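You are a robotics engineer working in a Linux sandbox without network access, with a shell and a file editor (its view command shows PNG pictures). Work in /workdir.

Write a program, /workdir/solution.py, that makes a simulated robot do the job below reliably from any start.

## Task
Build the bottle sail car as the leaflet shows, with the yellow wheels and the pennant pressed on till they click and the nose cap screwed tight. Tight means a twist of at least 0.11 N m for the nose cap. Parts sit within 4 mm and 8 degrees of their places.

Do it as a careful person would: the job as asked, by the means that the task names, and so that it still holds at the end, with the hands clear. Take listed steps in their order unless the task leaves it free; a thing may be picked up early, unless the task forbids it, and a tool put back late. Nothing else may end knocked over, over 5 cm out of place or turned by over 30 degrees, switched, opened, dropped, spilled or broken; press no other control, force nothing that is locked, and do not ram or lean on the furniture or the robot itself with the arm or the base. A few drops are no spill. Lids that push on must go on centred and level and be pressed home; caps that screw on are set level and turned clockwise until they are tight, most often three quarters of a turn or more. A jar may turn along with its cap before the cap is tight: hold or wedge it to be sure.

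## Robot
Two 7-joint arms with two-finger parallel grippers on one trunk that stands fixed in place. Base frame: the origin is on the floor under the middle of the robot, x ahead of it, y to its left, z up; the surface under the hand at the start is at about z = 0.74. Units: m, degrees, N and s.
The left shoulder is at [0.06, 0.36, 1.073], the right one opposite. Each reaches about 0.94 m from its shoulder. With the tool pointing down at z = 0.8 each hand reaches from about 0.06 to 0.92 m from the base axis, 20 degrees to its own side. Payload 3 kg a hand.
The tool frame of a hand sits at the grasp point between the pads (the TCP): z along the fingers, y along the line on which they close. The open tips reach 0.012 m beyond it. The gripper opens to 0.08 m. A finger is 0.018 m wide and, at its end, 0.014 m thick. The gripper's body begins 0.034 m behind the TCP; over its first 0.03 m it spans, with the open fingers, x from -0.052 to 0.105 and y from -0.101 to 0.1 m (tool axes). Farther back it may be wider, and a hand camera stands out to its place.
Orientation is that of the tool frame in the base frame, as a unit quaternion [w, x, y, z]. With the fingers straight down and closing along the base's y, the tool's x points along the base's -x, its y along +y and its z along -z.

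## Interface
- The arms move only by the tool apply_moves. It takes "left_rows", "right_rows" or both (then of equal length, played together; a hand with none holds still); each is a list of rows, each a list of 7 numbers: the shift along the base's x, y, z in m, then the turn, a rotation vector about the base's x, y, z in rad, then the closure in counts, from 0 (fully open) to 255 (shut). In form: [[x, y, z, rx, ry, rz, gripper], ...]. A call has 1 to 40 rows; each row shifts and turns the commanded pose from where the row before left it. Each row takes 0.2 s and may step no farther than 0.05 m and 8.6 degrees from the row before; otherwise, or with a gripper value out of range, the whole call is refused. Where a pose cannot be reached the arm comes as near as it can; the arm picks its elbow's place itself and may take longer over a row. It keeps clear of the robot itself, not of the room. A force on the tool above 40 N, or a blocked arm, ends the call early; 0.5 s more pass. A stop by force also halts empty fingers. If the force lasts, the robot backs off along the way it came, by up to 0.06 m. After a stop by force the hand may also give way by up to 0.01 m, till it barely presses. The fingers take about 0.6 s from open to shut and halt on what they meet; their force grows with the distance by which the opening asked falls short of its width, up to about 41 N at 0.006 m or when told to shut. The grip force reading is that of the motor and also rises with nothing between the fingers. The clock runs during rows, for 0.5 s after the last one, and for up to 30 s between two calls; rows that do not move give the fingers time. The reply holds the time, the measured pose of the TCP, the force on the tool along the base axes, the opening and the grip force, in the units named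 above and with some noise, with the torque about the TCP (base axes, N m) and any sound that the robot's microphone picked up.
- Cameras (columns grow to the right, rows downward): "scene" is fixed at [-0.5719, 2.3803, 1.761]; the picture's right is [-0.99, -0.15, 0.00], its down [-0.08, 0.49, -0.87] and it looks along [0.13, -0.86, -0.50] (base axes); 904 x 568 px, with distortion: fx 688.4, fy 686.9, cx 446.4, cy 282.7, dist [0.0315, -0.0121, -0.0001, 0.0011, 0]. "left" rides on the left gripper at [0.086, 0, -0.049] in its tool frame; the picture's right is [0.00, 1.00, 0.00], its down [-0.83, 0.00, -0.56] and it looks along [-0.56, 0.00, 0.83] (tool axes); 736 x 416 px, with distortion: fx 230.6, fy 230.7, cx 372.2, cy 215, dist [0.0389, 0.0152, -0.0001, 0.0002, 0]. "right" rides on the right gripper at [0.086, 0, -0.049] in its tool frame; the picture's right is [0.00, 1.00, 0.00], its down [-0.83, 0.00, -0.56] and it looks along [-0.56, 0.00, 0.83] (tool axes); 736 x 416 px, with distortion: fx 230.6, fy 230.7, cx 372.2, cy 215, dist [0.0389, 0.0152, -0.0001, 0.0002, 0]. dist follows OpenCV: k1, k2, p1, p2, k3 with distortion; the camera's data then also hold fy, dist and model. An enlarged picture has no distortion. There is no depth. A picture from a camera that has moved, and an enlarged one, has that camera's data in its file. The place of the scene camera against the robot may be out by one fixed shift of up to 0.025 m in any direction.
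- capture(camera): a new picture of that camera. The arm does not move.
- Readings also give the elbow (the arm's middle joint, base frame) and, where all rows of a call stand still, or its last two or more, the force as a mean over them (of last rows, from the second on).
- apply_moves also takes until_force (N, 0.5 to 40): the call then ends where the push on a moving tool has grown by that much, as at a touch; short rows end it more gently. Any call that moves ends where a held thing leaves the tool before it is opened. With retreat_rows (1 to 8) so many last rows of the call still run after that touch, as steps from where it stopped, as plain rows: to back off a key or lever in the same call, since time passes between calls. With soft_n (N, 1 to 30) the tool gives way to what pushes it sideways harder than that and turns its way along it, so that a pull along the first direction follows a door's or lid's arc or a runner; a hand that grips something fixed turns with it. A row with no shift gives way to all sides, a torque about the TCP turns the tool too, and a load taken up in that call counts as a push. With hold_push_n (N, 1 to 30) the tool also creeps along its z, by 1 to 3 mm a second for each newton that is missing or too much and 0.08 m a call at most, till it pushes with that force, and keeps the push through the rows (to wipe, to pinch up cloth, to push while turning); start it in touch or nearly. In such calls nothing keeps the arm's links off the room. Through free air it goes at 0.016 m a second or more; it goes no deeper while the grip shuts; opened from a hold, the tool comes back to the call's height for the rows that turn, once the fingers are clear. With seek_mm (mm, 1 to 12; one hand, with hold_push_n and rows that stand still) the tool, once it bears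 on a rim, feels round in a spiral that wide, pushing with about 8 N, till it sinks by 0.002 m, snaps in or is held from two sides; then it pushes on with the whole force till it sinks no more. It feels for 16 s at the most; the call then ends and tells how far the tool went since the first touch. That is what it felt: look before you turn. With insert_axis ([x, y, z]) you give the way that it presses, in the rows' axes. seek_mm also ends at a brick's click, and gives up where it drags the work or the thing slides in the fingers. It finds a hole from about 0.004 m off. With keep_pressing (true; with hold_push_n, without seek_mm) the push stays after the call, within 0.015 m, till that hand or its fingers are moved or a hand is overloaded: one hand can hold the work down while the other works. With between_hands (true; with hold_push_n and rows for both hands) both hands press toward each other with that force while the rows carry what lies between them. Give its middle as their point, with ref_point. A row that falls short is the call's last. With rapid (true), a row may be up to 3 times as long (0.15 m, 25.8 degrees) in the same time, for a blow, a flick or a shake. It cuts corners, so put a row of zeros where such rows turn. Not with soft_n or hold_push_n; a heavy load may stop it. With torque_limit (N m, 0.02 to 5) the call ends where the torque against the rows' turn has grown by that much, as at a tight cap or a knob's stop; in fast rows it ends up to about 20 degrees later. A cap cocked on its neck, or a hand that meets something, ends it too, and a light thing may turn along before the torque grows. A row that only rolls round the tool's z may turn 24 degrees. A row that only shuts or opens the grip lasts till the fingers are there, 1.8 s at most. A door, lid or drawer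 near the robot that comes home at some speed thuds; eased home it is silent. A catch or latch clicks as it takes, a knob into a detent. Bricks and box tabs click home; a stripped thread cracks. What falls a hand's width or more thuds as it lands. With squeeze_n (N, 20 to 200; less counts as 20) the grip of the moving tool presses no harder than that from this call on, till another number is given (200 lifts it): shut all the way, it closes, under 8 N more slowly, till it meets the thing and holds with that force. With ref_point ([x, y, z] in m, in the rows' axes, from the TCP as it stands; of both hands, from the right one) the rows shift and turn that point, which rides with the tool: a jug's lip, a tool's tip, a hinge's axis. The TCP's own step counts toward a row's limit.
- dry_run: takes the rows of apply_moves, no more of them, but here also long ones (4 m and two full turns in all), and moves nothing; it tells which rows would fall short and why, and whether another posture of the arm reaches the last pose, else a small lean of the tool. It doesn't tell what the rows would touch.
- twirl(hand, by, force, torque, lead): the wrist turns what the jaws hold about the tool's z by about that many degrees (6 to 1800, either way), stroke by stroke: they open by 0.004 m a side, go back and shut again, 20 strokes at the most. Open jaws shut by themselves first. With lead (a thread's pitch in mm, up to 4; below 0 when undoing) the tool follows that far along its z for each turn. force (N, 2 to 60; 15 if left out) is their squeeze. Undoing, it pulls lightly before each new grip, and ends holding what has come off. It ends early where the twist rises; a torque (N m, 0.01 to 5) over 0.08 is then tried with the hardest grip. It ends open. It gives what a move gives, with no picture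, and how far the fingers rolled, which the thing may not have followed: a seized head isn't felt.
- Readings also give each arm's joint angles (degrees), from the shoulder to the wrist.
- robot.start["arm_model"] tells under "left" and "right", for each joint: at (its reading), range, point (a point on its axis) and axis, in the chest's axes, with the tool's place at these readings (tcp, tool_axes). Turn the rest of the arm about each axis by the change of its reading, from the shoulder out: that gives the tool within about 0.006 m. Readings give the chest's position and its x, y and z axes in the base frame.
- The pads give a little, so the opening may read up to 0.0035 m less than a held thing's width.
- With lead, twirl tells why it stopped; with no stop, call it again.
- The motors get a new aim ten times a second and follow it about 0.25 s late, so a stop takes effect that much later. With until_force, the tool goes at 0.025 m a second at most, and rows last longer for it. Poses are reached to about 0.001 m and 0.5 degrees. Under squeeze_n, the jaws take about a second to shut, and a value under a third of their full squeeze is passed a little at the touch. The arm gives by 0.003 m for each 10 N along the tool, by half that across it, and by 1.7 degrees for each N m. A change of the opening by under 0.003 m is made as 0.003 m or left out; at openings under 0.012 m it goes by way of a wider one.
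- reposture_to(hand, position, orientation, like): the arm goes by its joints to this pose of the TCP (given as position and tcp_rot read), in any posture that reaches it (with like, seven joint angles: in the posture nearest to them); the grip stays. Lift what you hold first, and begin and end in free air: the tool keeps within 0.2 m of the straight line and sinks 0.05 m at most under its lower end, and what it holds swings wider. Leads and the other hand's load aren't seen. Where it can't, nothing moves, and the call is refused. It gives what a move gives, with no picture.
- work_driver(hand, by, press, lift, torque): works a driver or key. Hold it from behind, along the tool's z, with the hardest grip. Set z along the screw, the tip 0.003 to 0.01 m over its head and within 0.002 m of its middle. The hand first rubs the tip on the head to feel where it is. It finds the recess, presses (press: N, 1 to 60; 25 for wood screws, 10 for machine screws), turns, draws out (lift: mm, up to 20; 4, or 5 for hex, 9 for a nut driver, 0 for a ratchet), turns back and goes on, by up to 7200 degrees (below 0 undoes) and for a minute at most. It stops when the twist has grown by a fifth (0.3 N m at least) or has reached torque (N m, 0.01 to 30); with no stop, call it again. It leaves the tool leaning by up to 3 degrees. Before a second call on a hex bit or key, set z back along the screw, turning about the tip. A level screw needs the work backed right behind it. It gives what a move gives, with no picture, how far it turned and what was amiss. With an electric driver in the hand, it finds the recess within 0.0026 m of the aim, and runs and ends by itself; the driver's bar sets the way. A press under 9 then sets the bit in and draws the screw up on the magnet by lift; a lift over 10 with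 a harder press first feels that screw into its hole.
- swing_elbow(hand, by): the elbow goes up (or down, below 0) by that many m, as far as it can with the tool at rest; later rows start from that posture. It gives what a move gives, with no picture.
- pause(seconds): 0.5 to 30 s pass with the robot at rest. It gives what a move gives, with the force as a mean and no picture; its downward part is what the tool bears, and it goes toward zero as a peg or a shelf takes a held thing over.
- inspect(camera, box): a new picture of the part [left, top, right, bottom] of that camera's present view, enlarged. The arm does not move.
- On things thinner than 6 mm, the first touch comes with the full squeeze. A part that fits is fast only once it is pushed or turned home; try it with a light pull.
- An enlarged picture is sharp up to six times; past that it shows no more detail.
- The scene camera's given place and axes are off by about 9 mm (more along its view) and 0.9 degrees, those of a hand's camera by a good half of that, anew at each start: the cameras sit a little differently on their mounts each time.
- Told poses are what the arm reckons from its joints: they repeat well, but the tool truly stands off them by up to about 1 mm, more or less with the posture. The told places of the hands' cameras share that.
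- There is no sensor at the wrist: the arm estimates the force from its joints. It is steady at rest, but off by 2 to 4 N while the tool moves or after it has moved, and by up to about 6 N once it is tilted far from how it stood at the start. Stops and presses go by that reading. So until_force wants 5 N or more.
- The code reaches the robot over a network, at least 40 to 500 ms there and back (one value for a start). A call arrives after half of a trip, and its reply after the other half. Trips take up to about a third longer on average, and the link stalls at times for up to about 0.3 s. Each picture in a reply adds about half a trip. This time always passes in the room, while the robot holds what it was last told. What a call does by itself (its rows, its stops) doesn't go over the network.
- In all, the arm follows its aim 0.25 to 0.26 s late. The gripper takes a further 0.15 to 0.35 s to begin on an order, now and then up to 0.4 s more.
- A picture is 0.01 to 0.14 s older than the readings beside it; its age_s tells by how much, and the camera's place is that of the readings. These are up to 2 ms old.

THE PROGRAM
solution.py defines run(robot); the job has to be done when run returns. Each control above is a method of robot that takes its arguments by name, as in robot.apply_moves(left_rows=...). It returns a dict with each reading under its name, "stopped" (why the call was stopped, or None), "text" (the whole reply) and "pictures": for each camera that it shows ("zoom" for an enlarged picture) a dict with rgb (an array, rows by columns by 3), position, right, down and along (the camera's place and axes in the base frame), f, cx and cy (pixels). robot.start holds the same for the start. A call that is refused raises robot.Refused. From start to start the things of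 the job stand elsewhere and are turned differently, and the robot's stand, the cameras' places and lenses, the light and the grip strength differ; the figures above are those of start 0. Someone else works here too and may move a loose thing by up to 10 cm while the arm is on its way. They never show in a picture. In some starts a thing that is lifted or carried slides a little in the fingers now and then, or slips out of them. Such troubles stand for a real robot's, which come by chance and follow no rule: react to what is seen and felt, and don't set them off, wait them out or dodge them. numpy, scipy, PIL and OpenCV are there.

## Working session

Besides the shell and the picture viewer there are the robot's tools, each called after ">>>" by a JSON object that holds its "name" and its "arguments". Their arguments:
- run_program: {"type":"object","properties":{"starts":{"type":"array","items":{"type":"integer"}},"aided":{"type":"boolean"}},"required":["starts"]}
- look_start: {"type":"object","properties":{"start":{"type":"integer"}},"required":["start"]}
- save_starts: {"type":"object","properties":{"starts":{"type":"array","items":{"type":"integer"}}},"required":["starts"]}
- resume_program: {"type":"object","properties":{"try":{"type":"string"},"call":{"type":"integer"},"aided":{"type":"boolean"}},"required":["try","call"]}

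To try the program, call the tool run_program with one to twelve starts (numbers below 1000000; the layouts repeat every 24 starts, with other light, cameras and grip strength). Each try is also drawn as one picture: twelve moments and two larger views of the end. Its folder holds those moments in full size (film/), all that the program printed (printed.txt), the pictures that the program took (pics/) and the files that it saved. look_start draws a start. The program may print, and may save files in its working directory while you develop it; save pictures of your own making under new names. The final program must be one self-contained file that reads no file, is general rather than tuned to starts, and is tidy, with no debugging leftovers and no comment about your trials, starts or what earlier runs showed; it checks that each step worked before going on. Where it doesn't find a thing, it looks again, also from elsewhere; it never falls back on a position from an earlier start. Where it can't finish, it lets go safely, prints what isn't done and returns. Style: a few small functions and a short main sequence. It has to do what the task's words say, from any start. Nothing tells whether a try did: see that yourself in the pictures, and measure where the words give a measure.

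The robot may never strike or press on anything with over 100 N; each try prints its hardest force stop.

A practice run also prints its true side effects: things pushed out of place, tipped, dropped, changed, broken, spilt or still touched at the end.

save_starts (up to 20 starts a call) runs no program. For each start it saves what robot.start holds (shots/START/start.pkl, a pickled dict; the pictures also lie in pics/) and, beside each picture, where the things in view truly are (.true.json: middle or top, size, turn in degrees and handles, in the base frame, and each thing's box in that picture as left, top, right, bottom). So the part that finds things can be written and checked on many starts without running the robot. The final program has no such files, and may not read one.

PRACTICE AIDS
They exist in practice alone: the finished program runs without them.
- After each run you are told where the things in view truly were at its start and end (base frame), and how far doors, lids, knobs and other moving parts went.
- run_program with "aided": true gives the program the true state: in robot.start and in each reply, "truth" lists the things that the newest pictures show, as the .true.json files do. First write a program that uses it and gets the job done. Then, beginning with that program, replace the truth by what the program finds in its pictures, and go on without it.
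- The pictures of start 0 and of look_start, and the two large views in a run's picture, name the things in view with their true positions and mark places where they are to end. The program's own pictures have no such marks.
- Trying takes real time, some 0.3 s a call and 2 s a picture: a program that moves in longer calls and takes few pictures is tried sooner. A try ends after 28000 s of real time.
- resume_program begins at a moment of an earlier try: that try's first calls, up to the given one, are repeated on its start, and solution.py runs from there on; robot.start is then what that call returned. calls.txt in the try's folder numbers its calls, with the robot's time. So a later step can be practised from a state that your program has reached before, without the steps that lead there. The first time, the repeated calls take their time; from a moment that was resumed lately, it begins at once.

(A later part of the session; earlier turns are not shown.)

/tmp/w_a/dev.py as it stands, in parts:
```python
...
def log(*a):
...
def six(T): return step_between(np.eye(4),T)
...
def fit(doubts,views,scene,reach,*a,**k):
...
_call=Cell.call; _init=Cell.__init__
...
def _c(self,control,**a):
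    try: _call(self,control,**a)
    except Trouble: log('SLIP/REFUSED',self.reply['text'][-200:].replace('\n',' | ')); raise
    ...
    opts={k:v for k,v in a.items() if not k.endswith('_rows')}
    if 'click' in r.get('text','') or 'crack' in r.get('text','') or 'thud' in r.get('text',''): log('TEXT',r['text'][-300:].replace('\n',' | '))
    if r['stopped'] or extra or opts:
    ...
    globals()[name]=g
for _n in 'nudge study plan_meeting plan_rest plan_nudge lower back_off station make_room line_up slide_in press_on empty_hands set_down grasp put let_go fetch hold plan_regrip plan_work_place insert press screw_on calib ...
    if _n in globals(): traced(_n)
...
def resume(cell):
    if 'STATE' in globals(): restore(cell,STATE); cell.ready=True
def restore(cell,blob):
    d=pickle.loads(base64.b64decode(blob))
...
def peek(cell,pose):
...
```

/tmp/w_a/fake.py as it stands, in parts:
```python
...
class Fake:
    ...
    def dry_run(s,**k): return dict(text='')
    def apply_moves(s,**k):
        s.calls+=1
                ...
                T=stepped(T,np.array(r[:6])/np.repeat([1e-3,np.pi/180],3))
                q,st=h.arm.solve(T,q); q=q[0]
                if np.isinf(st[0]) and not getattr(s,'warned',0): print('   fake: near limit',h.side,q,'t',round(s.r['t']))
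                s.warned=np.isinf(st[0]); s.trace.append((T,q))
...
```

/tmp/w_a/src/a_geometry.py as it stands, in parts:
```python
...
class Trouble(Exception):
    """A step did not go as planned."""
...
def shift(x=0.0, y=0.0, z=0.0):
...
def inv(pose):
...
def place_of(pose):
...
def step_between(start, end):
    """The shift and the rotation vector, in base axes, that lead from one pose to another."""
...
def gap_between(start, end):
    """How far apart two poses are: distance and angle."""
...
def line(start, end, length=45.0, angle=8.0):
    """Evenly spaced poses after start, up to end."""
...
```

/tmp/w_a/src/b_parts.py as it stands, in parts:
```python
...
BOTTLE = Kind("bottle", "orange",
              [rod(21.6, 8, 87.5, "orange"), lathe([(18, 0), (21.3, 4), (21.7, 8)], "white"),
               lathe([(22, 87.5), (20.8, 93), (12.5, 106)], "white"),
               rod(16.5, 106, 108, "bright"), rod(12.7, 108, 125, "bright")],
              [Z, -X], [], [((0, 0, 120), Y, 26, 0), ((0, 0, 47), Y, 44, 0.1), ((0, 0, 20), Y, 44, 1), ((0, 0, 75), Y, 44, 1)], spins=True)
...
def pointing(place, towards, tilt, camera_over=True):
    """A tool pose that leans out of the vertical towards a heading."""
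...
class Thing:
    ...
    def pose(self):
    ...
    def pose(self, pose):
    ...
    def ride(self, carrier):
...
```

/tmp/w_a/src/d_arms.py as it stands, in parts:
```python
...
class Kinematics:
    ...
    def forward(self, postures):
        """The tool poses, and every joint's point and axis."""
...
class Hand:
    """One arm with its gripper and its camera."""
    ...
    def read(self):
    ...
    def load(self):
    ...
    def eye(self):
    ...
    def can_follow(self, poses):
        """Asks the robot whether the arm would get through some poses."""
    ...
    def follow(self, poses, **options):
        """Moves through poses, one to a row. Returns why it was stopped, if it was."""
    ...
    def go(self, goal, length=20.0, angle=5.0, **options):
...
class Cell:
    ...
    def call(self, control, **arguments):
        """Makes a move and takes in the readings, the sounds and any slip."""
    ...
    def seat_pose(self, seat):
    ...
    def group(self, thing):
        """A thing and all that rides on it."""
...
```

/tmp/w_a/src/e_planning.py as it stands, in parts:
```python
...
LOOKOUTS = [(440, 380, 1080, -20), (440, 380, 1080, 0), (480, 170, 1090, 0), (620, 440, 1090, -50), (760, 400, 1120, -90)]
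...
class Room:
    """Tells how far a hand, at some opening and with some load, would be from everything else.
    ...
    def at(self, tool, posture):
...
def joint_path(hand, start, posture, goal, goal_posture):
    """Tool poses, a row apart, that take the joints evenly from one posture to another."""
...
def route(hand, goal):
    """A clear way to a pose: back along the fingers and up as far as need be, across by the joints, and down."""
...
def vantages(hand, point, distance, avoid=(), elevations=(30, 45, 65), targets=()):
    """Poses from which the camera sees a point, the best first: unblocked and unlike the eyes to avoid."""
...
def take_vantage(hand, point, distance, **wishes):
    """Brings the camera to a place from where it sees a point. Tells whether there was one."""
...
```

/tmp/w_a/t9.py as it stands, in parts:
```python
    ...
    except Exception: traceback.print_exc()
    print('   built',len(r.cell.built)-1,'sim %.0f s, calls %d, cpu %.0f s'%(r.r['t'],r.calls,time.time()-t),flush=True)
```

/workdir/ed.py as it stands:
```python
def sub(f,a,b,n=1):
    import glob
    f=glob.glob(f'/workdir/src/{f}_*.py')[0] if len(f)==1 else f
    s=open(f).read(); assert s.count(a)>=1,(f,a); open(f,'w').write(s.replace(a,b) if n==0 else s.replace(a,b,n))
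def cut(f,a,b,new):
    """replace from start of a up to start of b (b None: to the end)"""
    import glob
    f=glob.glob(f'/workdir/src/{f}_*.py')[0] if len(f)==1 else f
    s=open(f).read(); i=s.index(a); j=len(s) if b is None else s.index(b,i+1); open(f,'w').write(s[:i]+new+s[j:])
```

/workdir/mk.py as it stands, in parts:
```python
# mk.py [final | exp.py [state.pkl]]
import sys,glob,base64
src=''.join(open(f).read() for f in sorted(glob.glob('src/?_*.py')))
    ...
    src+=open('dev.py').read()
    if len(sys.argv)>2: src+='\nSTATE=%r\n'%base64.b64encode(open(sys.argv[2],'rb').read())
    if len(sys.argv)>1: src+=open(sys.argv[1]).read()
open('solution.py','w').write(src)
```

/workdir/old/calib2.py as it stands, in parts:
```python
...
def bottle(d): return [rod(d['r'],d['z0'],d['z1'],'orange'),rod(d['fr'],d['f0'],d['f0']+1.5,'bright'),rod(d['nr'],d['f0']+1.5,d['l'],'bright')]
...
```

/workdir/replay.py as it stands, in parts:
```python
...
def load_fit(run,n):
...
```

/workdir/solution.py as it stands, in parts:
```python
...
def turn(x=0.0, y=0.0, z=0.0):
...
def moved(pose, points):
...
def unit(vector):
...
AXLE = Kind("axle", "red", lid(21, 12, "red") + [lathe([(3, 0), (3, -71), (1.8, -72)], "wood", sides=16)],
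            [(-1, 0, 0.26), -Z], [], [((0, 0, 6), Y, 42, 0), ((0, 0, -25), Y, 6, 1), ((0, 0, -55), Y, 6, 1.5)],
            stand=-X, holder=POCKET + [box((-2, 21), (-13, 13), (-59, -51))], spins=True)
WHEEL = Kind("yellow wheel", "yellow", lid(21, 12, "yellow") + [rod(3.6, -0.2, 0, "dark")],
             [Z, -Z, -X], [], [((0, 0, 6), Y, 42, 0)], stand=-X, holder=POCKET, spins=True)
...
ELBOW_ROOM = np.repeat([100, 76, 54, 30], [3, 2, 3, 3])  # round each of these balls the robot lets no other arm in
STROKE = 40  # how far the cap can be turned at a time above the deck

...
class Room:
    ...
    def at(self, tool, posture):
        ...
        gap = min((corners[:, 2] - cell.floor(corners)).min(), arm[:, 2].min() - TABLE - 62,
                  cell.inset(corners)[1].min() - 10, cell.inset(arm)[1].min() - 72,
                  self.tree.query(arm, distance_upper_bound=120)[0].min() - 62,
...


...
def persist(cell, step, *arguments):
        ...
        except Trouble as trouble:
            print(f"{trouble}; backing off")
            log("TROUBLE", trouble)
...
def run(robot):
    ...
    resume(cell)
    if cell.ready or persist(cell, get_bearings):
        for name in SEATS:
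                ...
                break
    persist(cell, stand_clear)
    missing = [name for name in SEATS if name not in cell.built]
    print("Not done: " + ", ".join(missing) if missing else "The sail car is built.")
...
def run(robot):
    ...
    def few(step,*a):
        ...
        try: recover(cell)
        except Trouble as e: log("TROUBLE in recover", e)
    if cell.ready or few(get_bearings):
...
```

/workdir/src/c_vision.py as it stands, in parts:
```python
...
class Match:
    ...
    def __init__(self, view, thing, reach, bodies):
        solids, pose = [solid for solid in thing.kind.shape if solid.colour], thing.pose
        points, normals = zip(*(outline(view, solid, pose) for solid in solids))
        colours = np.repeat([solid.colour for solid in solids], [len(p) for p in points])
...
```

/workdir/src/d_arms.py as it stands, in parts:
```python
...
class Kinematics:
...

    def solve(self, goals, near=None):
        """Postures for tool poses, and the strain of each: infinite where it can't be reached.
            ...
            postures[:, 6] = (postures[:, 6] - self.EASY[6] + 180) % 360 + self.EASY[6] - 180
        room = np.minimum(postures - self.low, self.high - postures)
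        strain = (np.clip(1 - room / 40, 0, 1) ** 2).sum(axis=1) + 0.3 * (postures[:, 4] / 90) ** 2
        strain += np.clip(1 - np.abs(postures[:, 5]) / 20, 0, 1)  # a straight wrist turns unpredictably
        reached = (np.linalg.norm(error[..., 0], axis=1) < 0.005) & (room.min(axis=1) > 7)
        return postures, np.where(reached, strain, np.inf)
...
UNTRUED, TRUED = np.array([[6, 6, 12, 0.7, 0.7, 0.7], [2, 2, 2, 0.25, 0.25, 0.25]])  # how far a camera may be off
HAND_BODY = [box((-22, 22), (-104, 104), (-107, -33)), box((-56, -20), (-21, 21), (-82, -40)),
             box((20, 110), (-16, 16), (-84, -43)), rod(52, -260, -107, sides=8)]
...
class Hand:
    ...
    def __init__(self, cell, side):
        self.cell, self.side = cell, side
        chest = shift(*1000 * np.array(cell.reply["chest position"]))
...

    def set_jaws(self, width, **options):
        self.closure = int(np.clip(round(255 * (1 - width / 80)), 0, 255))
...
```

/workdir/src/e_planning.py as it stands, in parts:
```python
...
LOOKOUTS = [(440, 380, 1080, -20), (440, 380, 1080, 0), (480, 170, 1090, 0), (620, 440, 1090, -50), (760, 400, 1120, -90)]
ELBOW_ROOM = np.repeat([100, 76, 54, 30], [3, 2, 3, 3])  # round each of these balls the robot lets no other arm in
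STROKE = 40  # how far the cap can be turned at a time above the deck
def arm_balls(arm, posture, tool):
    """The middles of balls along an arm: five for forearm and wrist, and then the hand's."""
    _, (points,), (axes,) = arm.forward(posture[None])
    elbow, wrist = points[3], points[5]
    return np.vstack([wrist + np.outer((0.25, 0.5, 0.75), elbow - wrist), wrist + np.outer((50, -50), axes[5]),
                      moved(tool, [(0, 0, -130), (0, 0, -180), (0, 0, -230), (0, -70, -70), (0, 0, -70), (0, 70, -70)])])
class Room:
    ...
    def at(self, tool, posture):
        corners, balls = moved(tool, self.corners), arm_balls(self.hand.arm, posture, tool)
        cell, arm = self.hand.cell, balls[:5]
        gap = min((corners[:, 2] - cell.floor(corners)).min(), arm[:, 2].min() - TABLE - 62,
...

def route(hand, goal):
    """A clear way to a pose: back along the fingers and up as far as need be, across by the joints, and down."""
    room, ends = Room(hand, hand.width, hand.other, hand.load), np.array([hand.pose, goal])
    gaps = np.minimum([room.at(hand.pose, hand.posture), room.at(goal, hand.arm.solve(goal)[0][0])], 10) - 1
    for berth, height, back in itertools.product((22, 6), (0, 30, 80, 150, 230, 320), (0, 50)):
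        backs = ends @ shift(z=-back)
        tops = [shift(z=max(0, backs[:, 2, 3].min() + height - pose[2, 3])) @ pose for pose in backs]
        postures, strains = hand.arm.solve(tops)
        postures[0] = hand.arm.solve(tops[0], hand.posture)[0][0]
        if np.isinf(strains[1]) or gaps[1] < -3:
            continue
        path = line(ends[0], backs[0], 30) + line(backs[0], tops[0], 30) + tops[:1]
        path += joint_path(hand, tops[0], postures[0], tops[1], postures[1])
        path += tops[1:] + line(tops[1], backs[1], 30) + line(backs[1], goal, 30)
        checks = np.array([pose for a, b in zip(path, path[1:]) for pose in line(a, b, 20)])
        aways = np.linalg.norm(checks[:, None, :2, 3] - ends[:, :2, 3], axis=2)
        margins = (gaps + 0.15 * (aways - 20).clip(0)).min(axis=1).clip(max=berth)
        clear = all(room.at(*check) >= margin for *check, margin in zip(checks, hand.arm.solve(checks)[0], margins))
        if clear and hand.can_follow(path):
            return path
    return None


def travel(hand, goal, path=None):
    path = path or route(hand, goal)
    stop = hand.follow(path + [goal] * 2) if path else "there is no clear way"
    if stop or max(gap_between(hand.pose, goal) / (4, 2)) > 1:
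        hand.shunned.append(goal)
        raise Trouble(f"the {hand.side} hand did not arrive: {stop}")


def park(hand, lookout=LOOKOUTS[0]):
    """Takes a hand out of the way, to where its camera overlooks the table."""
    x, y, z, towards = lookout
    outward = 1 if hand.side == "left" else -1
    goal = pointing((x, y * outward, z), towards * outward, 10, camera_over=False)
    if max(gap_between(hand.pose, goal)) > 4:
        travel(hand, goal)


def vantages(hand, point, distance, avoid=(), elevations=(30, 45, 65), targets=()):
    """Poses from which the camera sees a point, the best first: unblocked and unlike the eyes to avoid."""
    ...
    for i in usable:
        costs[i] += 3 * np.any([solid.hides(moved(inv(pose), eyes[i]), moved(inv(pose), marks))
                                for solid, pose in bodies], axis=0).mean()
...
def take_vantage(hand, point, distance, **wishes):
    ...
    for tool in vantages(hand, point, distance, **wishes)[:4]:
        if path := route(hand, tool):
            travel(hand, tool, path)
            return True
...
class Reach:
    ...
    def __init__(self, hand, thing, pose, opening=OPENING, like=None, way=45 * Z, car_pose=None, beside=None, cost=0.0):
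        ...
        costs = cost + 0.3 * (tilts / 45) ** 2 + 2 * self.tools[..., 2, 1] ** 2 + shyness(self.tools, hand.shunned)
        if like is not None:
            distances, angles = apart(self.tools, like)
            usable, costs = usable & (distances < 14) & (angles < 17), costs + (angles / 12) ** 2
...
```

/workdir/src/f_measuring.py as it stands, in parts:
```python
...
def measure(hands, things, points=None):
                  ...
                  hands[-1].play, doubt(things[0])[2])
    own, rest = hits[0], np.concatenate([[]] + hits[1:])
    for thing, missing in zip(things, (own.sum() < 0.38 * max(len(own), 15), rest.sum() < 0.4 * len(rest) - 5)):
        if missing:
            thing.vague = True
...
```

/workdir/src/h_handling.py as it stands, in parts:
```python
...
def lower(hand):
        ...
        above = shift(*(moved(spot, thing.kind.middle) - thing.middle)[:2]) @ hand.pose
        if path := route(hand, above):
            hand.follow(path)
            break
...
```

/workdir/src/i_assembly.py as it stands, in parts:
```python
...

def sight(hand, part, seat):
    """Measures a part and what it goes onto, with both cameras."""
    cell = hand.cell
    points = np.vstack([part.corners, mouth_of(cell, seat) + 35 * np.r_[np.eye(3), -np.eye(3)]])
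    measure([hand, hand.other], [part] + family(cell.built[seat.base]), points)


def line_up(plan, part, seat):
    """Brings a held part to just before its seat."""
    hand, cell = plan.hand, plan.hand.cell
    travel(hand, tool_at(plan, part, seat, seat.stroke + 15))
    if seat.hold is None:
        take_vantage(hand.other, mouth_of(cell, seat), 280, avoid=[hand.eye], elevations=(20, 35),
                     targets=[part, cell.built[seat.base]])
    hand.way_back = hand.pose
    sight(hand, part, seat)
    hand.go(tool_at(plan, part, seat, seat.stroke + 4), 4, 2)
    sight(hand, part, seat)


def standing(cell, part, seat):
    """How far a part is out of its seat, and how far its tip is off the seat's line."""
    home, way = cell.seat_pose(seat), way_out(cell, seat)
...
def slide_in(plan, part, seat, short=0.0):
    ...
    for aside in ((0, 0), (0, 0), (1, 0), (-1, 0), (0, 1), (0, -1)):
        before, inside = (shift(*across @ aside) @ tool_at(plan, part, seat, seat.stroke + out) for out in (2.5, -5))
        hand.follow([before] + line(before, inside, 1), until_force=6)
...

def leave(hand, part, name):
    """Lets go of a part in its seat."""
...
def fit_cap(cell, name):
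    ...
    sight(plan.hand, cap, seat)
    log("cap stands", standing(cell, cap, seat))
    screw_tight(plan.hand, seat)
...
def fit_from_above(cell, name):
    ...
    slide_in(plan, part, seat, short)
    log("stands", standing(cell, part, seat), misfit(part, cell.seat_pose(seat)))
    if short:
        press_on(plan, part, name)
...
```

```bash
cd /workdir; cp -r src /tmp/src_bak6; python - <<'E'
exec(open('ed.py').read())
cut('d','    def solve(self, goals, near=None)','        room = np.minimum','''    def elbow(self, posture):
        return self.forward(posture[None])[1][0, 3]

    def improve(self, postures, goals, pull=0):
        """Postures nearer to some tool poses by the least motion, and their misses. Pull draws them to an easy one."""
        tools, points, axes = self.forward(postures)
        twist = Rotation.from_matrix(goals[:, :3, :3] @ tools[:, :3, :3].transpose(0, 2, 1)).as_rotvec()
        error = np.hstack([(place_of(goals) - place_of(tools)) / 300, twist])[..., None]
        rates = np.concatenate([np.cross(axes, place_of(tools)[:, None] - points) / 300, axes], axis=2)
        back = rates @ np.linalg.inv(rates.transpose(0, 2, 1) @ rates + 0.004 * np.eye(6))
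        ease = np.radians((self.EASY - postures) * (0, 0, 0.3, 0, 0.15, 0, 0) * pull)[..., None]
        change = np.degrees(ease + back @ (error - rates.transpose(0, 2, 1) @ ease))[..., 0]
        postures = postures + change / np.maximum(1, np.abs(change).max(axis=1, keepdims=True) / 25)
        postures[:, :6] = postures[:, :6].clip(self.low[:6], self.high[:6])
        return postures, np.linalg.norm(error[..., 0], axis=1)

    def track(self, posture, tools):
        """The postures that the robot goes through when it follows some tool poses."""
        for tool in tools:
            for _ in range(2):
                posture = self.improve(posture[None], tool[None])[0][0]
            yield posture

    def solve(self, goals):
        """Easy postures for tool poses, and the strain of each: infinite where it can't be reached."""
        goals = np.reshape(goals, (-1, 4, 4))
        postures = np.tile(self.EASY, (len(goals), 1))
        own = self.forward(postures[:1])[0][0, :3, :3].T @ goals[:, :3, :3]
        sense = np.sign(self.axes[6] @ self.tool[:3, 2])
        postures[:, 6] += sense * np.degrees(np.arctan2(own[:, 1, 0] - own[:, 0, 1], own[:, 0, 0] + own[:, 1, 1]))
        for iteration in range(18):
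            postures, misses = self.improve(postures, goals, iteration < 12)
        postures[:, 6] = (postures[:, 6] - self.EASY[6] + 180) % 360 + self.EASY[6] - 180
''')
sub('d','reached = (np.linalg.norm(error[..., 0], axis=1) < 0.005)','reached = (misses < 0.005)')
sub('d','''    def set_jaws(''','''    def sag(self, posture, tool):
        """How much lower the elbow is in a posture than in the easy one for that tool pose."""
        return self.arm.elbow(self.arm.solve(tool)[0][0])[2] - self.arm.elbow(posture)[2]

    def raise_elbow(self):
        if (sag := self.sag(self.posture, self.pose)) > SAG / 2:
            self.cell.call("swing_elbow", hand=self.side, by=float(sag) / 1000)

    def set_jaws(''')
sub('d','HAND_BODY = [','SAG = 14  # how far an elbow may sink before it is raised again; left alone it strays out sideways\nHAND_BODY = [')
sub('e','[100, 76, 54, 30], [3, 2, 3, 3]','[100, 76, 54, 30], [4, 2, 3, 3]')
sub('e','five for forearm','six for forearm')
sub('e','(0.25, 0.5, 0.75), elbow - wrist), wrist + np.outer((50, -50), axes[5]),','(0.25, 0.5, 0.75, 1), elbow - wrist), wrist + np.outer((50, -50), axes[5]),')
sub('e','balls[:5]','balls[:6]')
cut('e','def route(','def vantages(','''def route(hand, goal):
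    """A clear way to a pose: back along the fingers and up as far as need be, across by the joints, and down.

    It comes in two legs if the elbow has to be raised before the way down.
    """
    arm, room, ends = hand.arm, Room(hand, hand.width, hand.other, hand.load), np.array([hand.pose, goal])
    gaps = np.minimum([room.at(hand.pose, hand.posture), room.at(goal, arm.solve(goal)[0][0])], 10) - 1

    def ending(posture, path, berth):
        checks = np.array([pose for a, b in zip(path, path[1:]) for pose in line(a, b, 20)])
        aways = np.linalg.norm(checks[:, None, :2, 3] - ends[:, :2, 3], axis=2)
        margins = (gaps + 0.15 * (aways - 20).clip(0)).min(axis=1).clip(max=berth)
        for tool, posture, margin in zip(checks, arm.track(posture, checks), margins):
            if room.at(tool, posture) < margin:
                return None
        return posture

    for berth, height, back in itertools.product((22, 6), (0, 30, 80, 150, 230, 320), (0, 50)):
        backs = ends @ shift(z=-back)
        tops = [shift(z=max(0, backs[:, 2, 3].min() + height - pose[2, 3])) @ pose for pose in backs]
        (easy,), (strain,) = arm.solve(tops[1])
        if np.isinf(strain) or gaps[1] < -3:
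            continue
        across = line(ends[0], backs[0], 30) + line(backs[0], tops[0], 30) + tops[:1]
        across += joint_path(hand, tops[0], list(arm.track(hand.posture, across))[-1], tops[1], easy)
        down = tops[1:] + line(tops[1], backs[1], 30) + line(backs[1], goal, 30)
        if (posture := ending(hand.posture, across, berth)) is not None:
            sags = hand.sag(posture, tops[1]) > SAG
            if ending(easy if sags else posture, down, berth) is not None and hand.can_follow(across + down):
                return [across, down] if sags else [across + down]
    return None


def travel(hand, goal, legs=None):
    """Takes a hand to a pose. If there is no way, the other hand makes room, unless it is holding something."""
    legs, other = legs or route(hand, goal), hand.other
    if not legs and other.closure < 255 and (away := route(other, lookout_pose(other))):
        travel(other, lookout_pose(other), away)
        legs = route(hand, goal)
    stop = None if legs else "there is no clear way"
    for number, leg in enumerate(legs or ()):
        if number and not stop:
            hand.raise_elbow()
        stop = stop or hand.follow(leg + leg[-1:] * 2)
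    if stop or max(gap_between(hand.pose, goal) / (4, 2)) > 1:
        hand.shunned.append(goal)
        raise Trouble(f"the {hand.side} hand did not arrive: {stop}")


def lookout_pose(hand, lookout=LOOKOUTS[0]):
    x, y, z, towards = lookout
    return pointing((x, y * hand.outward, z), towards * hand.outward, 10, camera_over=False)


def park(hand, lookout=LOOKOUTS[0]):
    """Takes a hand out of the way, to where its camera overlooks the table."""
    if max(gap_between(hand.pose, lookout_pose(hand, lookout))) > 4:
        travel(hand, lookout_pose(hand, lookout))


''')
sub('d','self.cell, self.side = cell, side','self.cell, self.side, self.outward = cell, side, 1 if side == "left" else -1')
sub('e','''        if path := route(hand, tool):
            travel(hand, tool, path)''','''        if legs := route(hand, tool):
            travel(hand, tool, legs)''')
sub('h','''        if path := route(hand, above):
            hand.follow(path)''','''        if legs := route(hand, above):
            travel(hand, above, legs)''')
sub('e','costs[i] += 3 * np.any','costs[i] += 5 * np.any')
sub('e','''        if like is not None:
            distances''','''        costs += (hand.outward * (250 * self.tools[..., 1, 2] - self.tools[..., 1, 3]) / 170).clip(0)  # wrist across
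        if like is not None:
            distances''')
sub('c','''        points, normals = zip(*(outline''','''        if thing.kind is BOTTLE and isinstance(thing.carrier, Hand):  # seen so close, its clear ends mislead
            solids = solids[:1]
        points, normals = zip(*(outline''')
cut('f','    own, rest = hits[0]','        if missing','''    for thing, found, least in zip(things, (hits[0], np.concatenate([[]] + hits[1:])), (6 * (not things[0].carrier), 0)):
''')
sub('f','        if missing:','        if found.sum() < max(0.38 * len(found) - 5, least):')
cut('i','def sight(','def standing(','''def sight(hand, part, seat):
    """Measures a part and what it goes onto, with both cameras."""
    cell, base = hand.cell, hand.cell.built[seat.base]
    points = np.vstack([part.corners, mouth_of(cell, seat) + 35 * np.r_[np.eye(3), -np.eye(3)]])
    riders = [] if base is cell.car else cell.group(base)[1:]
    measure([hand, hand.other], [part] + family(base) + riders, points)


def line_up(plan, part, seat):
    """Brings a held part to just before its seat."""
    hand, cell = plan.hand, plan.hand.cell
    travel(hand, tool_at(plan, part, seat, seat.stroke + 15))
    if seat.hold is None:
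        take_vantage(hand.other, mouth_of(cell, seat) + 7 * Z, 280, avoid=[hand.eye], elevations=(5, 20, 35),
                     targets=[part, cell.built[seat.base]])
    hand.way_back = hand.pose
    sight(hand, part, seat)
    hand.go(tool_at(plan, part, seat, seat.stroke + 4), 4, 2)
    sight(hand, part, seat)


''')
cut('i','        before, inside =','def leave(','''        before, inside = (shift(*across @ aside) @ tool_at(plan, part, seat, seat.stroke + out) for out in (2.5, -7))
        hand.follow([before] + line(before, inside, 1.2), until_force=6)
        for attempt in range(4):
            sight(hand, part, seat)
            out, off = standing(cell, part, seat)
            log("stands", out, off)
            if attempt and out < short + 2.2 and off < 3:
                return
            if attempt == 3 or out > seat.stroke - 4.5 or off > 2.5:
                break
            hand.go(tool_at(plan, part, seat, short - 0.5), 4, until_force=7 + 1.5 * attempt)
        hand.go(tool_at(plan, part, seat, seat.stroke + 4), 4, 2)
        sight(hand, part, seat)
    hand.shunned.append(plan.end)
    raise Trouble(f"the {part.kind.name} does not go in")


''')
sub('i','''    log("stands", standing(cell, part, seat), misfit(part, cell.seat_pose(seat)))\n''','')
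sub('fake.py','''                q,st=h.arm.solve(T,q); q=q[0]
''','''                q=list(h.arm.track(q,[T]*2))[-1]; st=[np.inf if np.minimum(q-h.arm.low,h.arm.high-q).min()<3 else 0]
''')
sub('fake.py','''    def apply_moves''','''    def swing_elbow(s,hand,by):
        h=getattr(s.cell,hand); s.swings=getattr(s,'swings',0)+1; s.r=dict(s.r); s.r['t']+=2; q=h.arm.solve(h.pose)[0][0]
        if abs(q[6]-h.posture[6])>170: print('   fake: swing flips j7',q,h.posture)
        s.r[hand+'_joint angles']=list(q); return s.r
    def apply_moves''')
sub('t9.py',"r.calls,time.time()-t),","r.calls,time.time()-t),'swings',getattr(r,'swings',0),")
sub('dev.py',"    if 'click' in r.get","    if control=='swing_elbow': log('SWING',a,getattr(self,a['hand']).posture,'sag %.0f'%getattr(self,a['hand']).sag(getattr(self,a['hand']).posture,getattr(self,a['hand']).pose),place_of(getattr(self,a['hand']).pose),r['text'][:100].replace('\\n',' | '))\n    if 'click' in r.get")
sub('dev.py',"    try: _call(self,control,**a)","    if control=='swing_elbow': log('swing from',getattr(self,a['hand']).posture,place_of(getattr(self,a['hand']).pose))\n    try: _call(self,control,**a)")
E
cat > /tmp/x.py <<'E'
exec(open('/workdir/replay.py').read())
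ims=[]
for run,n in (('026_start125',104),('026_start128',87),('026_start128',88),('026_start128',91)):
    T,D,V,a=load_fit(run,n); b=list(D)[0]; h=Hand.__new__(Hand); h.pose=D[b][0]; b.ride(h); before=[t.pose for t in D]
    fit.quiet=True
    s,hits=fit(D,V,T,*a,SLID)
    print(n,[(step_between(p,t.pose),x.sum(),len(x)) for p,t,x in zip(before,D,hits)])
d=pickle.load(open('runs/026_start128/state_fin.pkl','rb')); print(six(d['table'][0]),d['table'][1])
E
OMP_NUM_THREADS=1 python /tmp/x.py; cat fakeall.sh; OMP_NUM_THREADS=1 timeout 500 python t9.py 8
```

```text
104 [(array([0., 0., 0., 0., 0., 0.]), np.int64(0), 0)]
87 [(array([0., 0., 0., 0., 0., 0.]), np.int64(0), 0)]
88 [(array([ 0.3,  0.7,  3.3, -3.5,  1.4,  0.5]), np.int64(94), 124), (array([-0.3, -0.3, -0.2, -0.2, -0.1,  0.2]), np.int64(400), 501)]
91 [(array([ 0.7,  0.6, -3.5, -1. ,  0.1,  0.9]), np.int64(49), 88), (array([ 1.8, -0.3, -3.9,  0. ,  0.5,  0.9]), np.int64(94), 96)]
[490.  90.   0.   0.   0.   0.] 730.0
#!/bin/bash
# fakeall.sh tag layouts... (env DROP, SEED) : runs on a snapshot in the background
tag=$1; shift; rm -rf /tmp/w_$tag; mkdir -p /tmp/w_$tag/out; cd /workdir; cp -r src dev.py lib.py fake.py tw.py t9.py truths.py /tmp/w_$tag/; ln -s /workdir/shots /tmp/w_$tag/shots; cd /tmp/w_$tag; sed -i "s#/workdir/#/tmp/w_$tag/#g" lib.py fake.py
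export OMP_NUM_THREADS=1
printf '%s\n' "$@" | nohup xargs -P 2 -I{} sh -c 'timeout 900 python t9.py {} > out/{}.txt 2>&1' > /dev/null 2>&1 &
== layout 8
The sail car is built.
   built 10 sim 746 s, calls 310, cpu 74 s swings 3
```

```bash
cd /workdir; ls runs/026_start128/film; python - <<'E'
import cv2,glob,numpy as np
fs=sorted(glob.glob('runs/026_start128/film/*'))
a=[cv2.imread(fs[5])]+[cv2.imread(glob.glob(f'shots/{n}/pics/*scene.png')[0]) for n in (8,1,2)]
a=[cv2.resize(x,(904,568)) for x in a]
cv2.imwrite('/tmp/m.png',np.vstack([np.hstack(a[:2]),np.hstack(a[2:])]))
E
```

```text
00_0s.png
01_41s.png
02_100s.png
03_147s.png
04_239s.png
05_346s.png
06_534s.png
07_743s.png
08_918s.png
09_1073s.png
10_1321s.png
11_1521s.png
```

View /tmp/m.png

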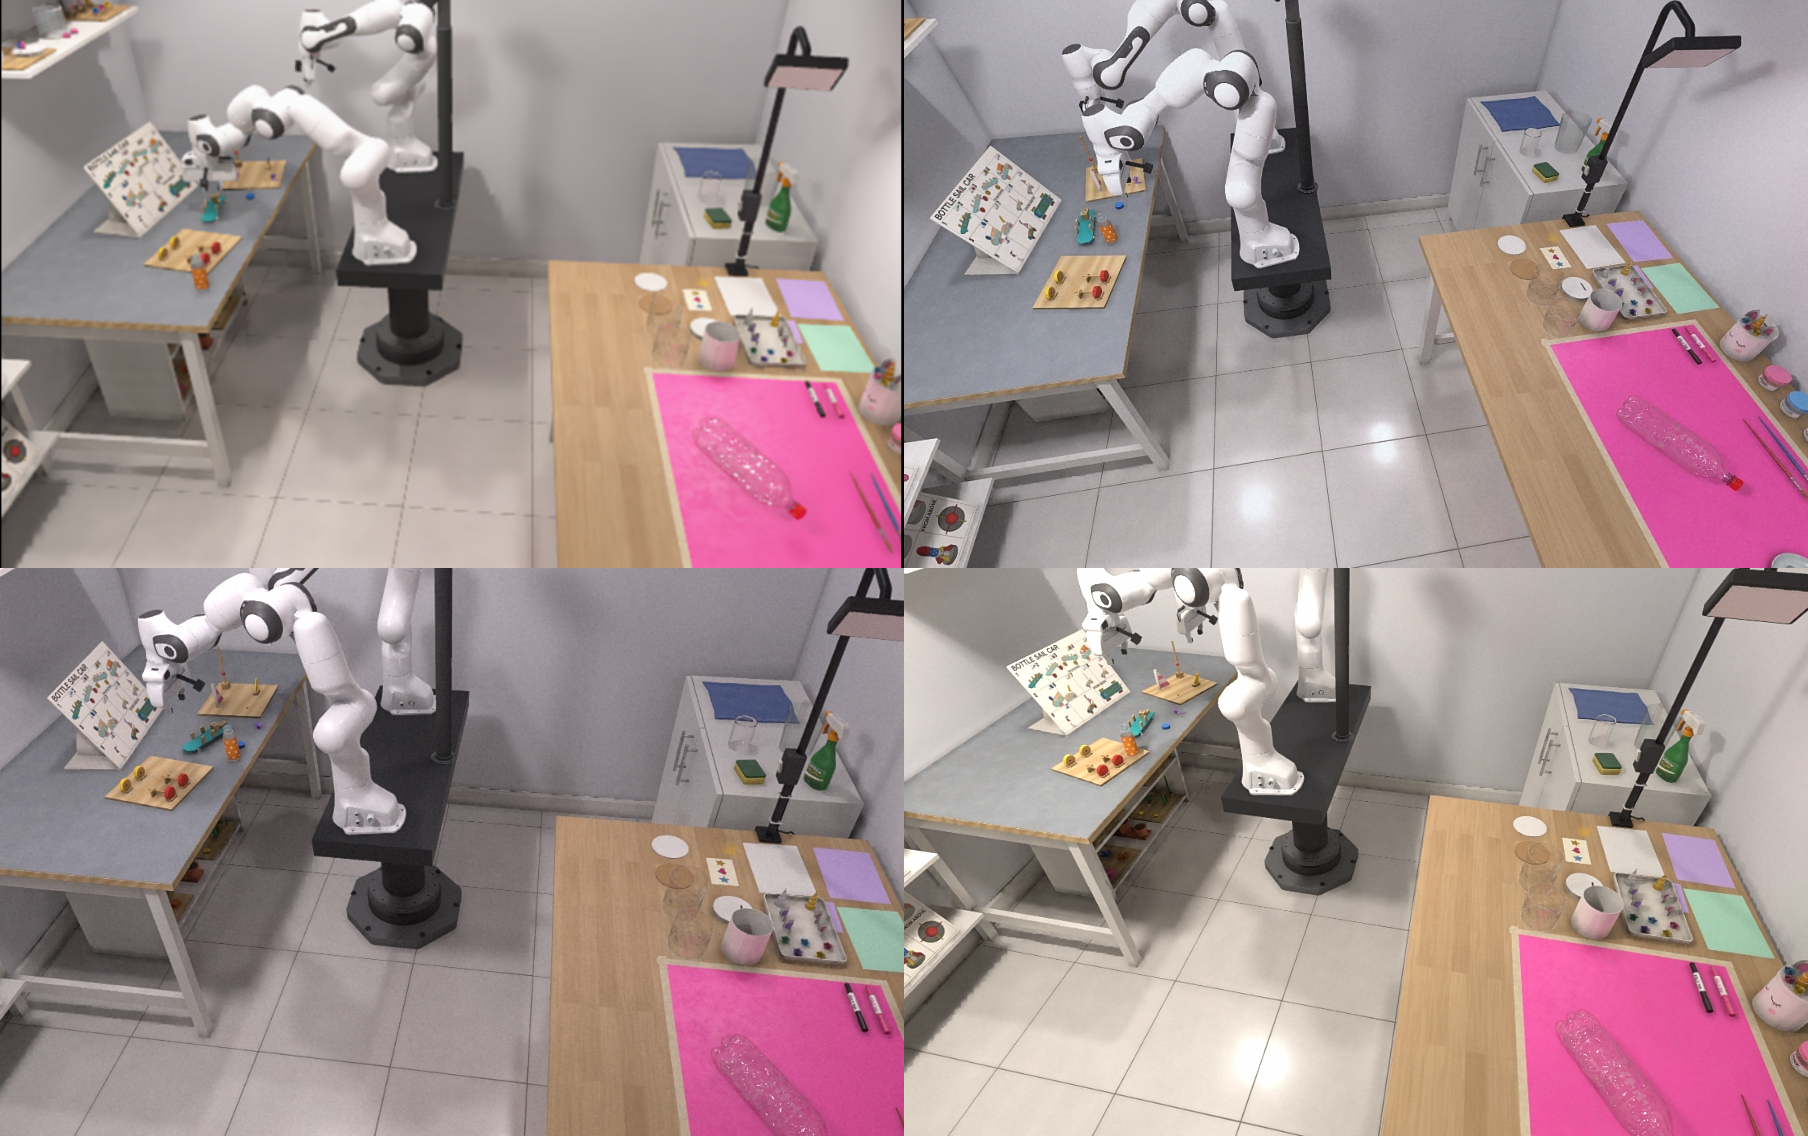

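```bash
cd /workdir; python - <<'E'
exec(open('ed.py').read())
sub('e','cell.inset(arm)[1].min() - 72,','(cell.inset(arm)[1] - WALL_ROOM).min(),')
sub('e','STROKE = 40','WALL_ROOM = (80, 95, 110, 125, 72, 72)  # round the balls of the forearm, at the table\'s ends\nSTROKE = 40')
open('src/i_assembly.py','a').write('''

def set_right(cell, name):
    """Takes hold of a part that has shifted or turned in its seat, and moves it back."""
    part, seat = cell.built[name], SEATS[name]
    plan = plan_grip(*([Reach(hand, part, pose, 10, way=0 * Z) for hand in cell.hands]
                       for pose in (part.pose, cell.seat_pose(seat))))
    if not plan.hand:
        raise Trouble(f"the {name} can't be set right")
    if grasp(plan, part):
        hand, lift = plan.hand, shift(z=1.5 * (name == "sail"))  # off its collar, or the mast would turn along
        goal = spun_like(part.kind, cell.seat_pose(seat), part.pose) @ inv(part.pose) @ hand.pose
        hand.follow([lift @ pose for pose in [hand.pose] * 2 + line(hand.pose, goal, 2, 3)] + [goal] * 3)
        part.offset = seat.pose
        let_go(hand, 10)


def check_over(cell):
    """Looks the built car over from two sides, and sets right what is askew."""
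    for _ in range(6):
        survey(cell)
        parts = cell.group(cell.car)
        for hand in cell.hands:
            take_vantage(hand, cell.car.middle + 60 * Z, 330, avoid=[hand.other.eye], targets=parts)
        measure(cell.hands, parts, np.vstack([part.corners for part in parts]))
        for name in cell.built: name in SEATS and log("FINAL", name, misfit(cell.built[name], cell.seat_pose(SEATS[name])))
        askew = [name for name in ("bottle", "fin", "pennant", "sail")
                 if name in cell.built and max(misfit(cell.built[name], cell.seat_pose(SEATS[name])) / (3, 4)) > 1]
        if not askew:
            return
        set_right(cell, askew[0])
    raise Trouble(f"the {askew[0]} stays askew")
''')
cut('j','    if cell.ready or','    persist(cell, stand_clear)','''    checked = ((cell.ready or persist(cell, get_bearings)) and all(persist(cell, fill, name) for name in SEATS)
               and persist(cell, check_over))
''')
cut('j','    missing = [',None,'''    missing = [name for name in SEATS if name not in cell.built] + ["the last check"] * (not checked)
    print("Not done: " + ", ".join(missing) if missing else "The sail car is built.")
''')
sub('dev.py','nudge study','set_right check_over nudge study')
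sub('dev.py',"    if 'STATE' in globals(): restore(cell,STATE); cell.ready=True","""    if 'STATE' in globals():
        p=np.array(cell.robot.start['pictures']['left']['position']); q,cell.tag,b=min(STATE,key=lambda s:np.abs(p-s[0]).sum()); restore(cell,b); cell.ready=True; log('RESUMED',cell.tag)""")
sub('mk.py',"""src+='\\nSTATE=%r\\n'%base64.b64encode(open(sys.argv[2],'rb').read())""","""src+='\\nSTATE=%r\\n'%[(json.load(open(os.path.dirname(f)+'/pics/000_left.json'))['position'],int(f.split('start')[1].split('/')[0]),base64.b64encode(open(f,'rb').read())) for f in sys.argv[2:]]""")
sub('mk.py','import sys,glob,base64','import sys,glob,base64,json,os')
E
ls runs/026_start126/pics | head -4; ls runs/026_start126/ | grep -v "^fit\|^rec"
cat > e17.py <<'E'

# dev: cap torque profile (126), drops of fin/mast/sail/pennant (125), drops of axles/wheels/bottle (128)
_take=take; DROPPED=collections.Counter(); DROPS=[]
def take(plan,thing):
    had=thing.carrier is plan.hand; r=_take(plan,thing); hand=plan.hand; cell=hand.cell
    if r and not had and thing.kind in DROPS and not DROPPED[thing]:
        DROPPED[thing]+=1; way=unit((cell.car.middle-thing.middle)*(1,1,0))
        try: travel(hand,shift(*50*way+25*Z)@hand.pose)
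        except Trouble: pass
        hand.set_jaws(hand.width+25); cell.lose(thing); log('DROP',thing.kind.name); hand.expect=0
        raise Trouble('slipped on purpose')
    return r
def few(cell,step,*a):
    n=0
    for attempt in range(9):
        try:
            if attempt: recover(cell)
            step(cell,*a); return True
        except Trouble as trouble:
            print(f"{trouble}; backing off"); log("TROUBLE", trouble); n+='slipped' not in str(trouble)
            if isinstance(trouble, NoRoom): cell.shunned.append(stand_of(cell.car))
            if n>=3: break
    try: recover(cell)
    except Trouble as e: log("TROUBLE in recover", e)
def cap_test(cell):
    seat=SEATS['cap']; survey(cell); bottle=cell.built['bottle']; up=shift(z=15)
    hold(cell.right,bottle,seat.hold); cell.right.go(up@cell.right.pose,3); bottle.pose=up@bottle.pose
    seat=seat._replace(tool=up@seat.tool); cap,plan=fetch_for(cell,seat,cell.car.pose); hand,holder=plan.hand,cell.right
    axis=cell.seat_pose(seat); plan=plan._replace(end=axis@turn(z=STROKE/2)@inv(axis)@plan.end)
    line_up(plan,cap,seat); hand.follow([tool_at(plan,cap,seat,seat.stroke+2)]*3); push(plan,cap,seat,4); sight(hand,cap,seat); log('cap stands',standing(cell,cap,seat))
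    axis,start=cell.seat_pose(seat),hand.pose
    def read(n):
        r=[]
        for i in range(n):
            if i: cell.call('pause',seconds=0.5)
            r.append([holder.torque@axis[:3,2],hand.torque@axis[:3,2],holder.force@axis[:3,2],hand.force@axis[:3,2]])
        return np.array(r)
    r=read(10); idle=r.mean(axis=0); log('idle',*np.c_[idle,r.std(axis=0)].ravel().round(3).tolist())
    r=[]
    for i in range(5): cell.call('pause',seconds=2.0); r.append(holder.torque@axis[:3,2])
    log('long pauses',np.round(r,3).tolist(),cell.reply['text'][:600].replace('\n',' | '))
    high=0
    for stroke in range(14):
        for angle in range(4,41,4):
            stop=hand.follow([axis@turn(z=-4)@inv(axis)@hand.pose]*3,torque_limit=0.12)
            r=idle-read(3).mean(axis=0); true=gap_between(start,hand.pose)[1]
            log('screw',stroke,angle,'%.1f twist %.3f own %.3f F %.1f %.1f'%(true,*r),'z %.1f'%moved(inv(axis),place_of(hand.pose))[2],(stop or '')[:90],cell.reply.get('heard') or '')
            high+=r[0]>0.14
            if high>14 or r[0]>0.9: break
        hand.set_jaws(40); log('open',*(idle-read(4).mean(axis=0)).round(3).tolist())
        if high>14 or r[0]>0.9: break
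        hand.go(start,20,7); hand.set_jaws(0); hand.follow([shift(*-0.8*axis[:3,2])@hand.pose]*2)
        log('shut',*(idle-read(3).mean(axis=0)).round(3).tolist())
    cap.ride(bottle); cell.built['cap']=cap; let_go(hand,10); measure([hand],[cap,bottle]); log('cap at',six(cap.offset)); peek(cell,axis)
    cell.right.go(inv(up)@cell.right.pose,3); bottle.pose=inv(up)@bottle.pose; let_go(cell.right)
def run(robot):
    cell=Cell(robot); resume(cell)
    if cell.tag==126:
        if few(cell,fill,'bottle'): few(cell,cap_test)
    if cell.tag==125:
        DROPS.extend([FIN,MAST,SAIL])
        for name in ('fin','mast','sail','pennant'):
            if SEATS[name].base in cell.built: few(cell,fill,name)
        if 'sail' in cell.built:
            s=SEATS['sail']; SEATS['sail']=s._replace(pose=s.pose@turn(z=20)); few(cell,set_right,'sail'); SEATS['sail']=s; cell.built['sail'].offset=s.pose
            few(cell,check_over)
    if cell.tag==128:
        DROPS.extend([AXLE,WHEEL])
        for name in AXLES+WHEELS[:1]:
            if not few(cell,fill,name): break
    few(cell,stand_clear)
E
python mk.py e17.py runs/026_start12{5,6,8}/state_front_axle.pkl; python -c "import ast;ast.parse(open('solution.py').read())"; pip list 2>/dev/null | grep -i flakes; chmod +x fakeall.sh; ./fakeall.sh a $(seq 0 23)
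```

```text
000_left.json
000_left.png
000_right.json
000_right.png
calls.txt
film
film.png
log.txt
pics
postures.txt
printed.txt
solution.py
state_bottle.pkl
state_cap.pkl
state_fin.pkl
state_front_axle.pkl
state_front_wheel.pkl
state_mast.pkl
state_pennant.pkl
state_rear_wheel.pkl
state_sail.pkl
```

>>> {"name": "run_program", "arguments": {"starts": [126,125,128]}}

```text
start 126: the program ran to its end; ended at 275 s after 207 calls; force stops 0; side effects: none; picture: runs/027_start126/film.png
truly, at the start (base frame, m): car chassis middle [0.662, 0.045, 0.762], turned -94.0 degrees; wheel axle middle [0.612, 0.388, 0.77], turned -87.0 degrees; wheel axle middle [0.616, 0.314, 0.77], turned -87.0 degrees; body bottle middle [0.824, 0.066, 0.802], turned -118.0 degrees; sail mast middle [0.792, -0.349, 0.836], turned -91.0 degrees; striped sail middle [0.778, -0.23, 0.794], turned -91.0 degrees; tail fin middle [0.662, -0.326, 0.774], turned -91.0 degrees; cap wheel middle [0.735, 0.396, 0.77], turned -87.0 degrees; cap wheel middle [0.738, 0.322, 0.77], turned -87.0 degrees; nose cap middle [0.68, 0.519, 0.746], turned -85.0 degrees; mast pennant middle [0.719, -0.209, 0.754], turned -122.0 degrees; sail car first parts board middle [0.669, 0.316, 0.756], turned -87.0 degrees; sail car second parts board middle [0.718, -0.269, 0.757], turned -91.0 degrees
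truly, at the end (base frame, m): car chassis middle [0.661, 0.045, 0.762], turned -94.0 degrees; wheel axle middle [0.612, 0.388, 0.77], turned -87.0 degrees; wheel axle middle [0.616, 0.314, 0.77], turned -87.0 degrees; body bottle middle [0.662, 0.071, 0.778], turned -3.0 degrees; sail mast middle [0.792, -0.349, 0.836], turned -91.0 degrees; striped sail middle [0.778, -0.23, 0.794], turned -91.0 degrees; tail fin middle [0.662, -0.326, 0.774], turned -91.0 degrees; cap wheel middle [0.735, 0.396, 0.77], turned -87.0 degrees; cap wheel middle [0.738, 0.322, 0.77], turned -87.0 degrees; nose cap middle [0.665, 0.134, 0.777], turned -7.0 degrees; mast pennant middle [0.719, -0.209, 0.754], turned -122.0 degrees; sail car first parts board middle [0.669, 0.316, 0.756], turned -87.0 degrees; sail car second parts board middle [0.718, -0.269, 0.757], turned -91.0 degrees

start 125: the program ran to its end; ended at 507 s after 351 calls; force stops 0; side effects: none; picture: runs/027_start125/film.png
truly, at the start (base frame, m): car chassis middle [0.724, 0.041, 0.762], turned -76.0 degrees; wheel axle middle [0.706, 0.389, 0.77], turned -91.0 degrees; wheel axle middle [0.705, 0.314, 0.77], turned -91.0 degrees; body bottle middle [0.593, 0.221, 0.802], turned -72.0 degrees; sail mast middle [0.81, -0.3, 0.837], turned -92.0 degrees; striped sail middle [0.8, -0.182, 0.794], turned -92.0 degrees; tail fin middle [0.682, -0.276, 0.774], turned -92.0 degrees; cap wheel middle [0.829, 0.389, 0.77], turned -91.0 degrees; cap wheel middle [0.828, 0.314, 0.77], turned -91.0 degrees; nose cap middle [0.901, 0.514, 0.746], turned -29.0 degrees; mast pennant middle [0.637, -0.123, 0.754], turned -23.0 degrees; sail car first parts board middle [0.758, 0.313, 0.756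], turned -91.0 degrees; sail car second parts board middle [0.739, -0.219, 0.757], turned -92.0 degrees
truly, at the end (base frame, m): car chassis middle [0.724, 0.043, 0.762], turned -76.0 degrees; wheel axle middle [0.706, 0.389, 0.77], turned -91.0 degrees; wheel axle middle [0.705, 0.314, 0.77], turned -91.0 degrees; body bottle middle [0.593, 0.221, 0.802], turned -72.0 degrees; sail mast middle [0.735, -0.005, 0.845], turned 92.0 degrees; striped sail middle [0.784, -0.138, 0.793], turned -92.0 degrees; tail fin middle [0.746, -0.046, 0.782], turned -76.0 degrees; cap wheel middle [0.829, 0.389, 0.77], turned -91.0 degrees; cap wheel middle [0.828, 0.314, 0.77], turned -91.0 degrees; nose cap middle [0.901, 0.514, 0.746], turned -29.0 degrees; mast pennant middle [0.738, -0.017, 0.94], turned -77.0 degrees
truly, parts that move: pink kit box right side turns from 90 (shut) to 0 (open) degrees: 0 at the start, 0 to 0 on the way, 0 at the end
slipped on purpose; backing off
slipped on purpose; backing off
slipped on purpose; backing off
the jaws did not get round the sail; backing off
the jaws did not get round the sail; backing off
the jaws did not get round the sail; backing off

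start 128: the program ran to its end; ended at 270 s after 161 calls; force stops 0; side effects: none; picture: runs/027_start128/film.png
truly, at the start (base frame, m): car chassis middle [0.719, 0.123, 0.762], turned -82.0 degrees; wheel axle middle [0.643, 0.497, 0.77], turned -99.0 degrees; wheel axle middle [0.631, 0.423, 0.77], turned -99.0 degrees; body bottle middle [0.613, 0.206, 0.802], turned -69.0 degrees; sail mast middle [0.745, -0.26, 0.836], turned -80.0 degrees; striped sail middle [0.711, -0.145, 0.794], turned -80.0 degrees; tail fin middle [0.614, -0.26, 0.774], turned -80.0 degrees; cap wheel middle [0.765, 0.48, 0.77], turned -99.0 degrees; cap wheel middle [0.753, 0.406, 0.77], turned -99.0 degrees; nose cap middle [0.615, 0.0, 0.746], turned 6.0 degrees; mast pennant middle [0.554, -0.151, 0.754], turned 175.0 degrees; sail car second parts board middle [0.658, -0.194, 0.757], turned -80.0 degrees; sail car first parts board middle [0.684, 0.415, 0.756], turned -99.0 degrees
truly, at the end (base frame, m): car chassis middle [0.62, 0.161, 0.762], turned -180.0 degrees; wheel axle middle [1.06, 0.776, 0.761], turned -180.0 degrees; wheel axle middle [0.629, 0.373, 0.77], turned -99.0 degrees; body bottle middle [0.578, 0.631, 0.802], turned -52.0 degrees; sail mast middle [0.745, -0.26, 0.836], turned -80.0 degrees; striped sail middle [0.711, -0.145, 0.794], turned -80.0 degrees; tail fin middle [0.614, -0.26, 0.774], turned -80.0 degrees; cap wheel middle [0.765, 0.48, 0.77], turned -99.0 degrees; cap wheel middle [0.753, 0.405, 0.77], turned -99.0 degrees; nose cap middle [0.615, 0.0, 0.746], turned 6.0 degrees; mast pennant middle [0.554, -0.151, 0.754], turned 175.0 degrees; sail car first parts board middle [0.684, 0.415, 0.756],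 turned -99.0 degrees; sail car second parts board middle [0.658, -0.194, 0.757], turned -80.0 degrees
slipped on purpose; backing off
slipped on purpose; backing off
the axle can't be reached; backing off
the axle can't be made out; backing off
the axle can't be reached; backing off
```

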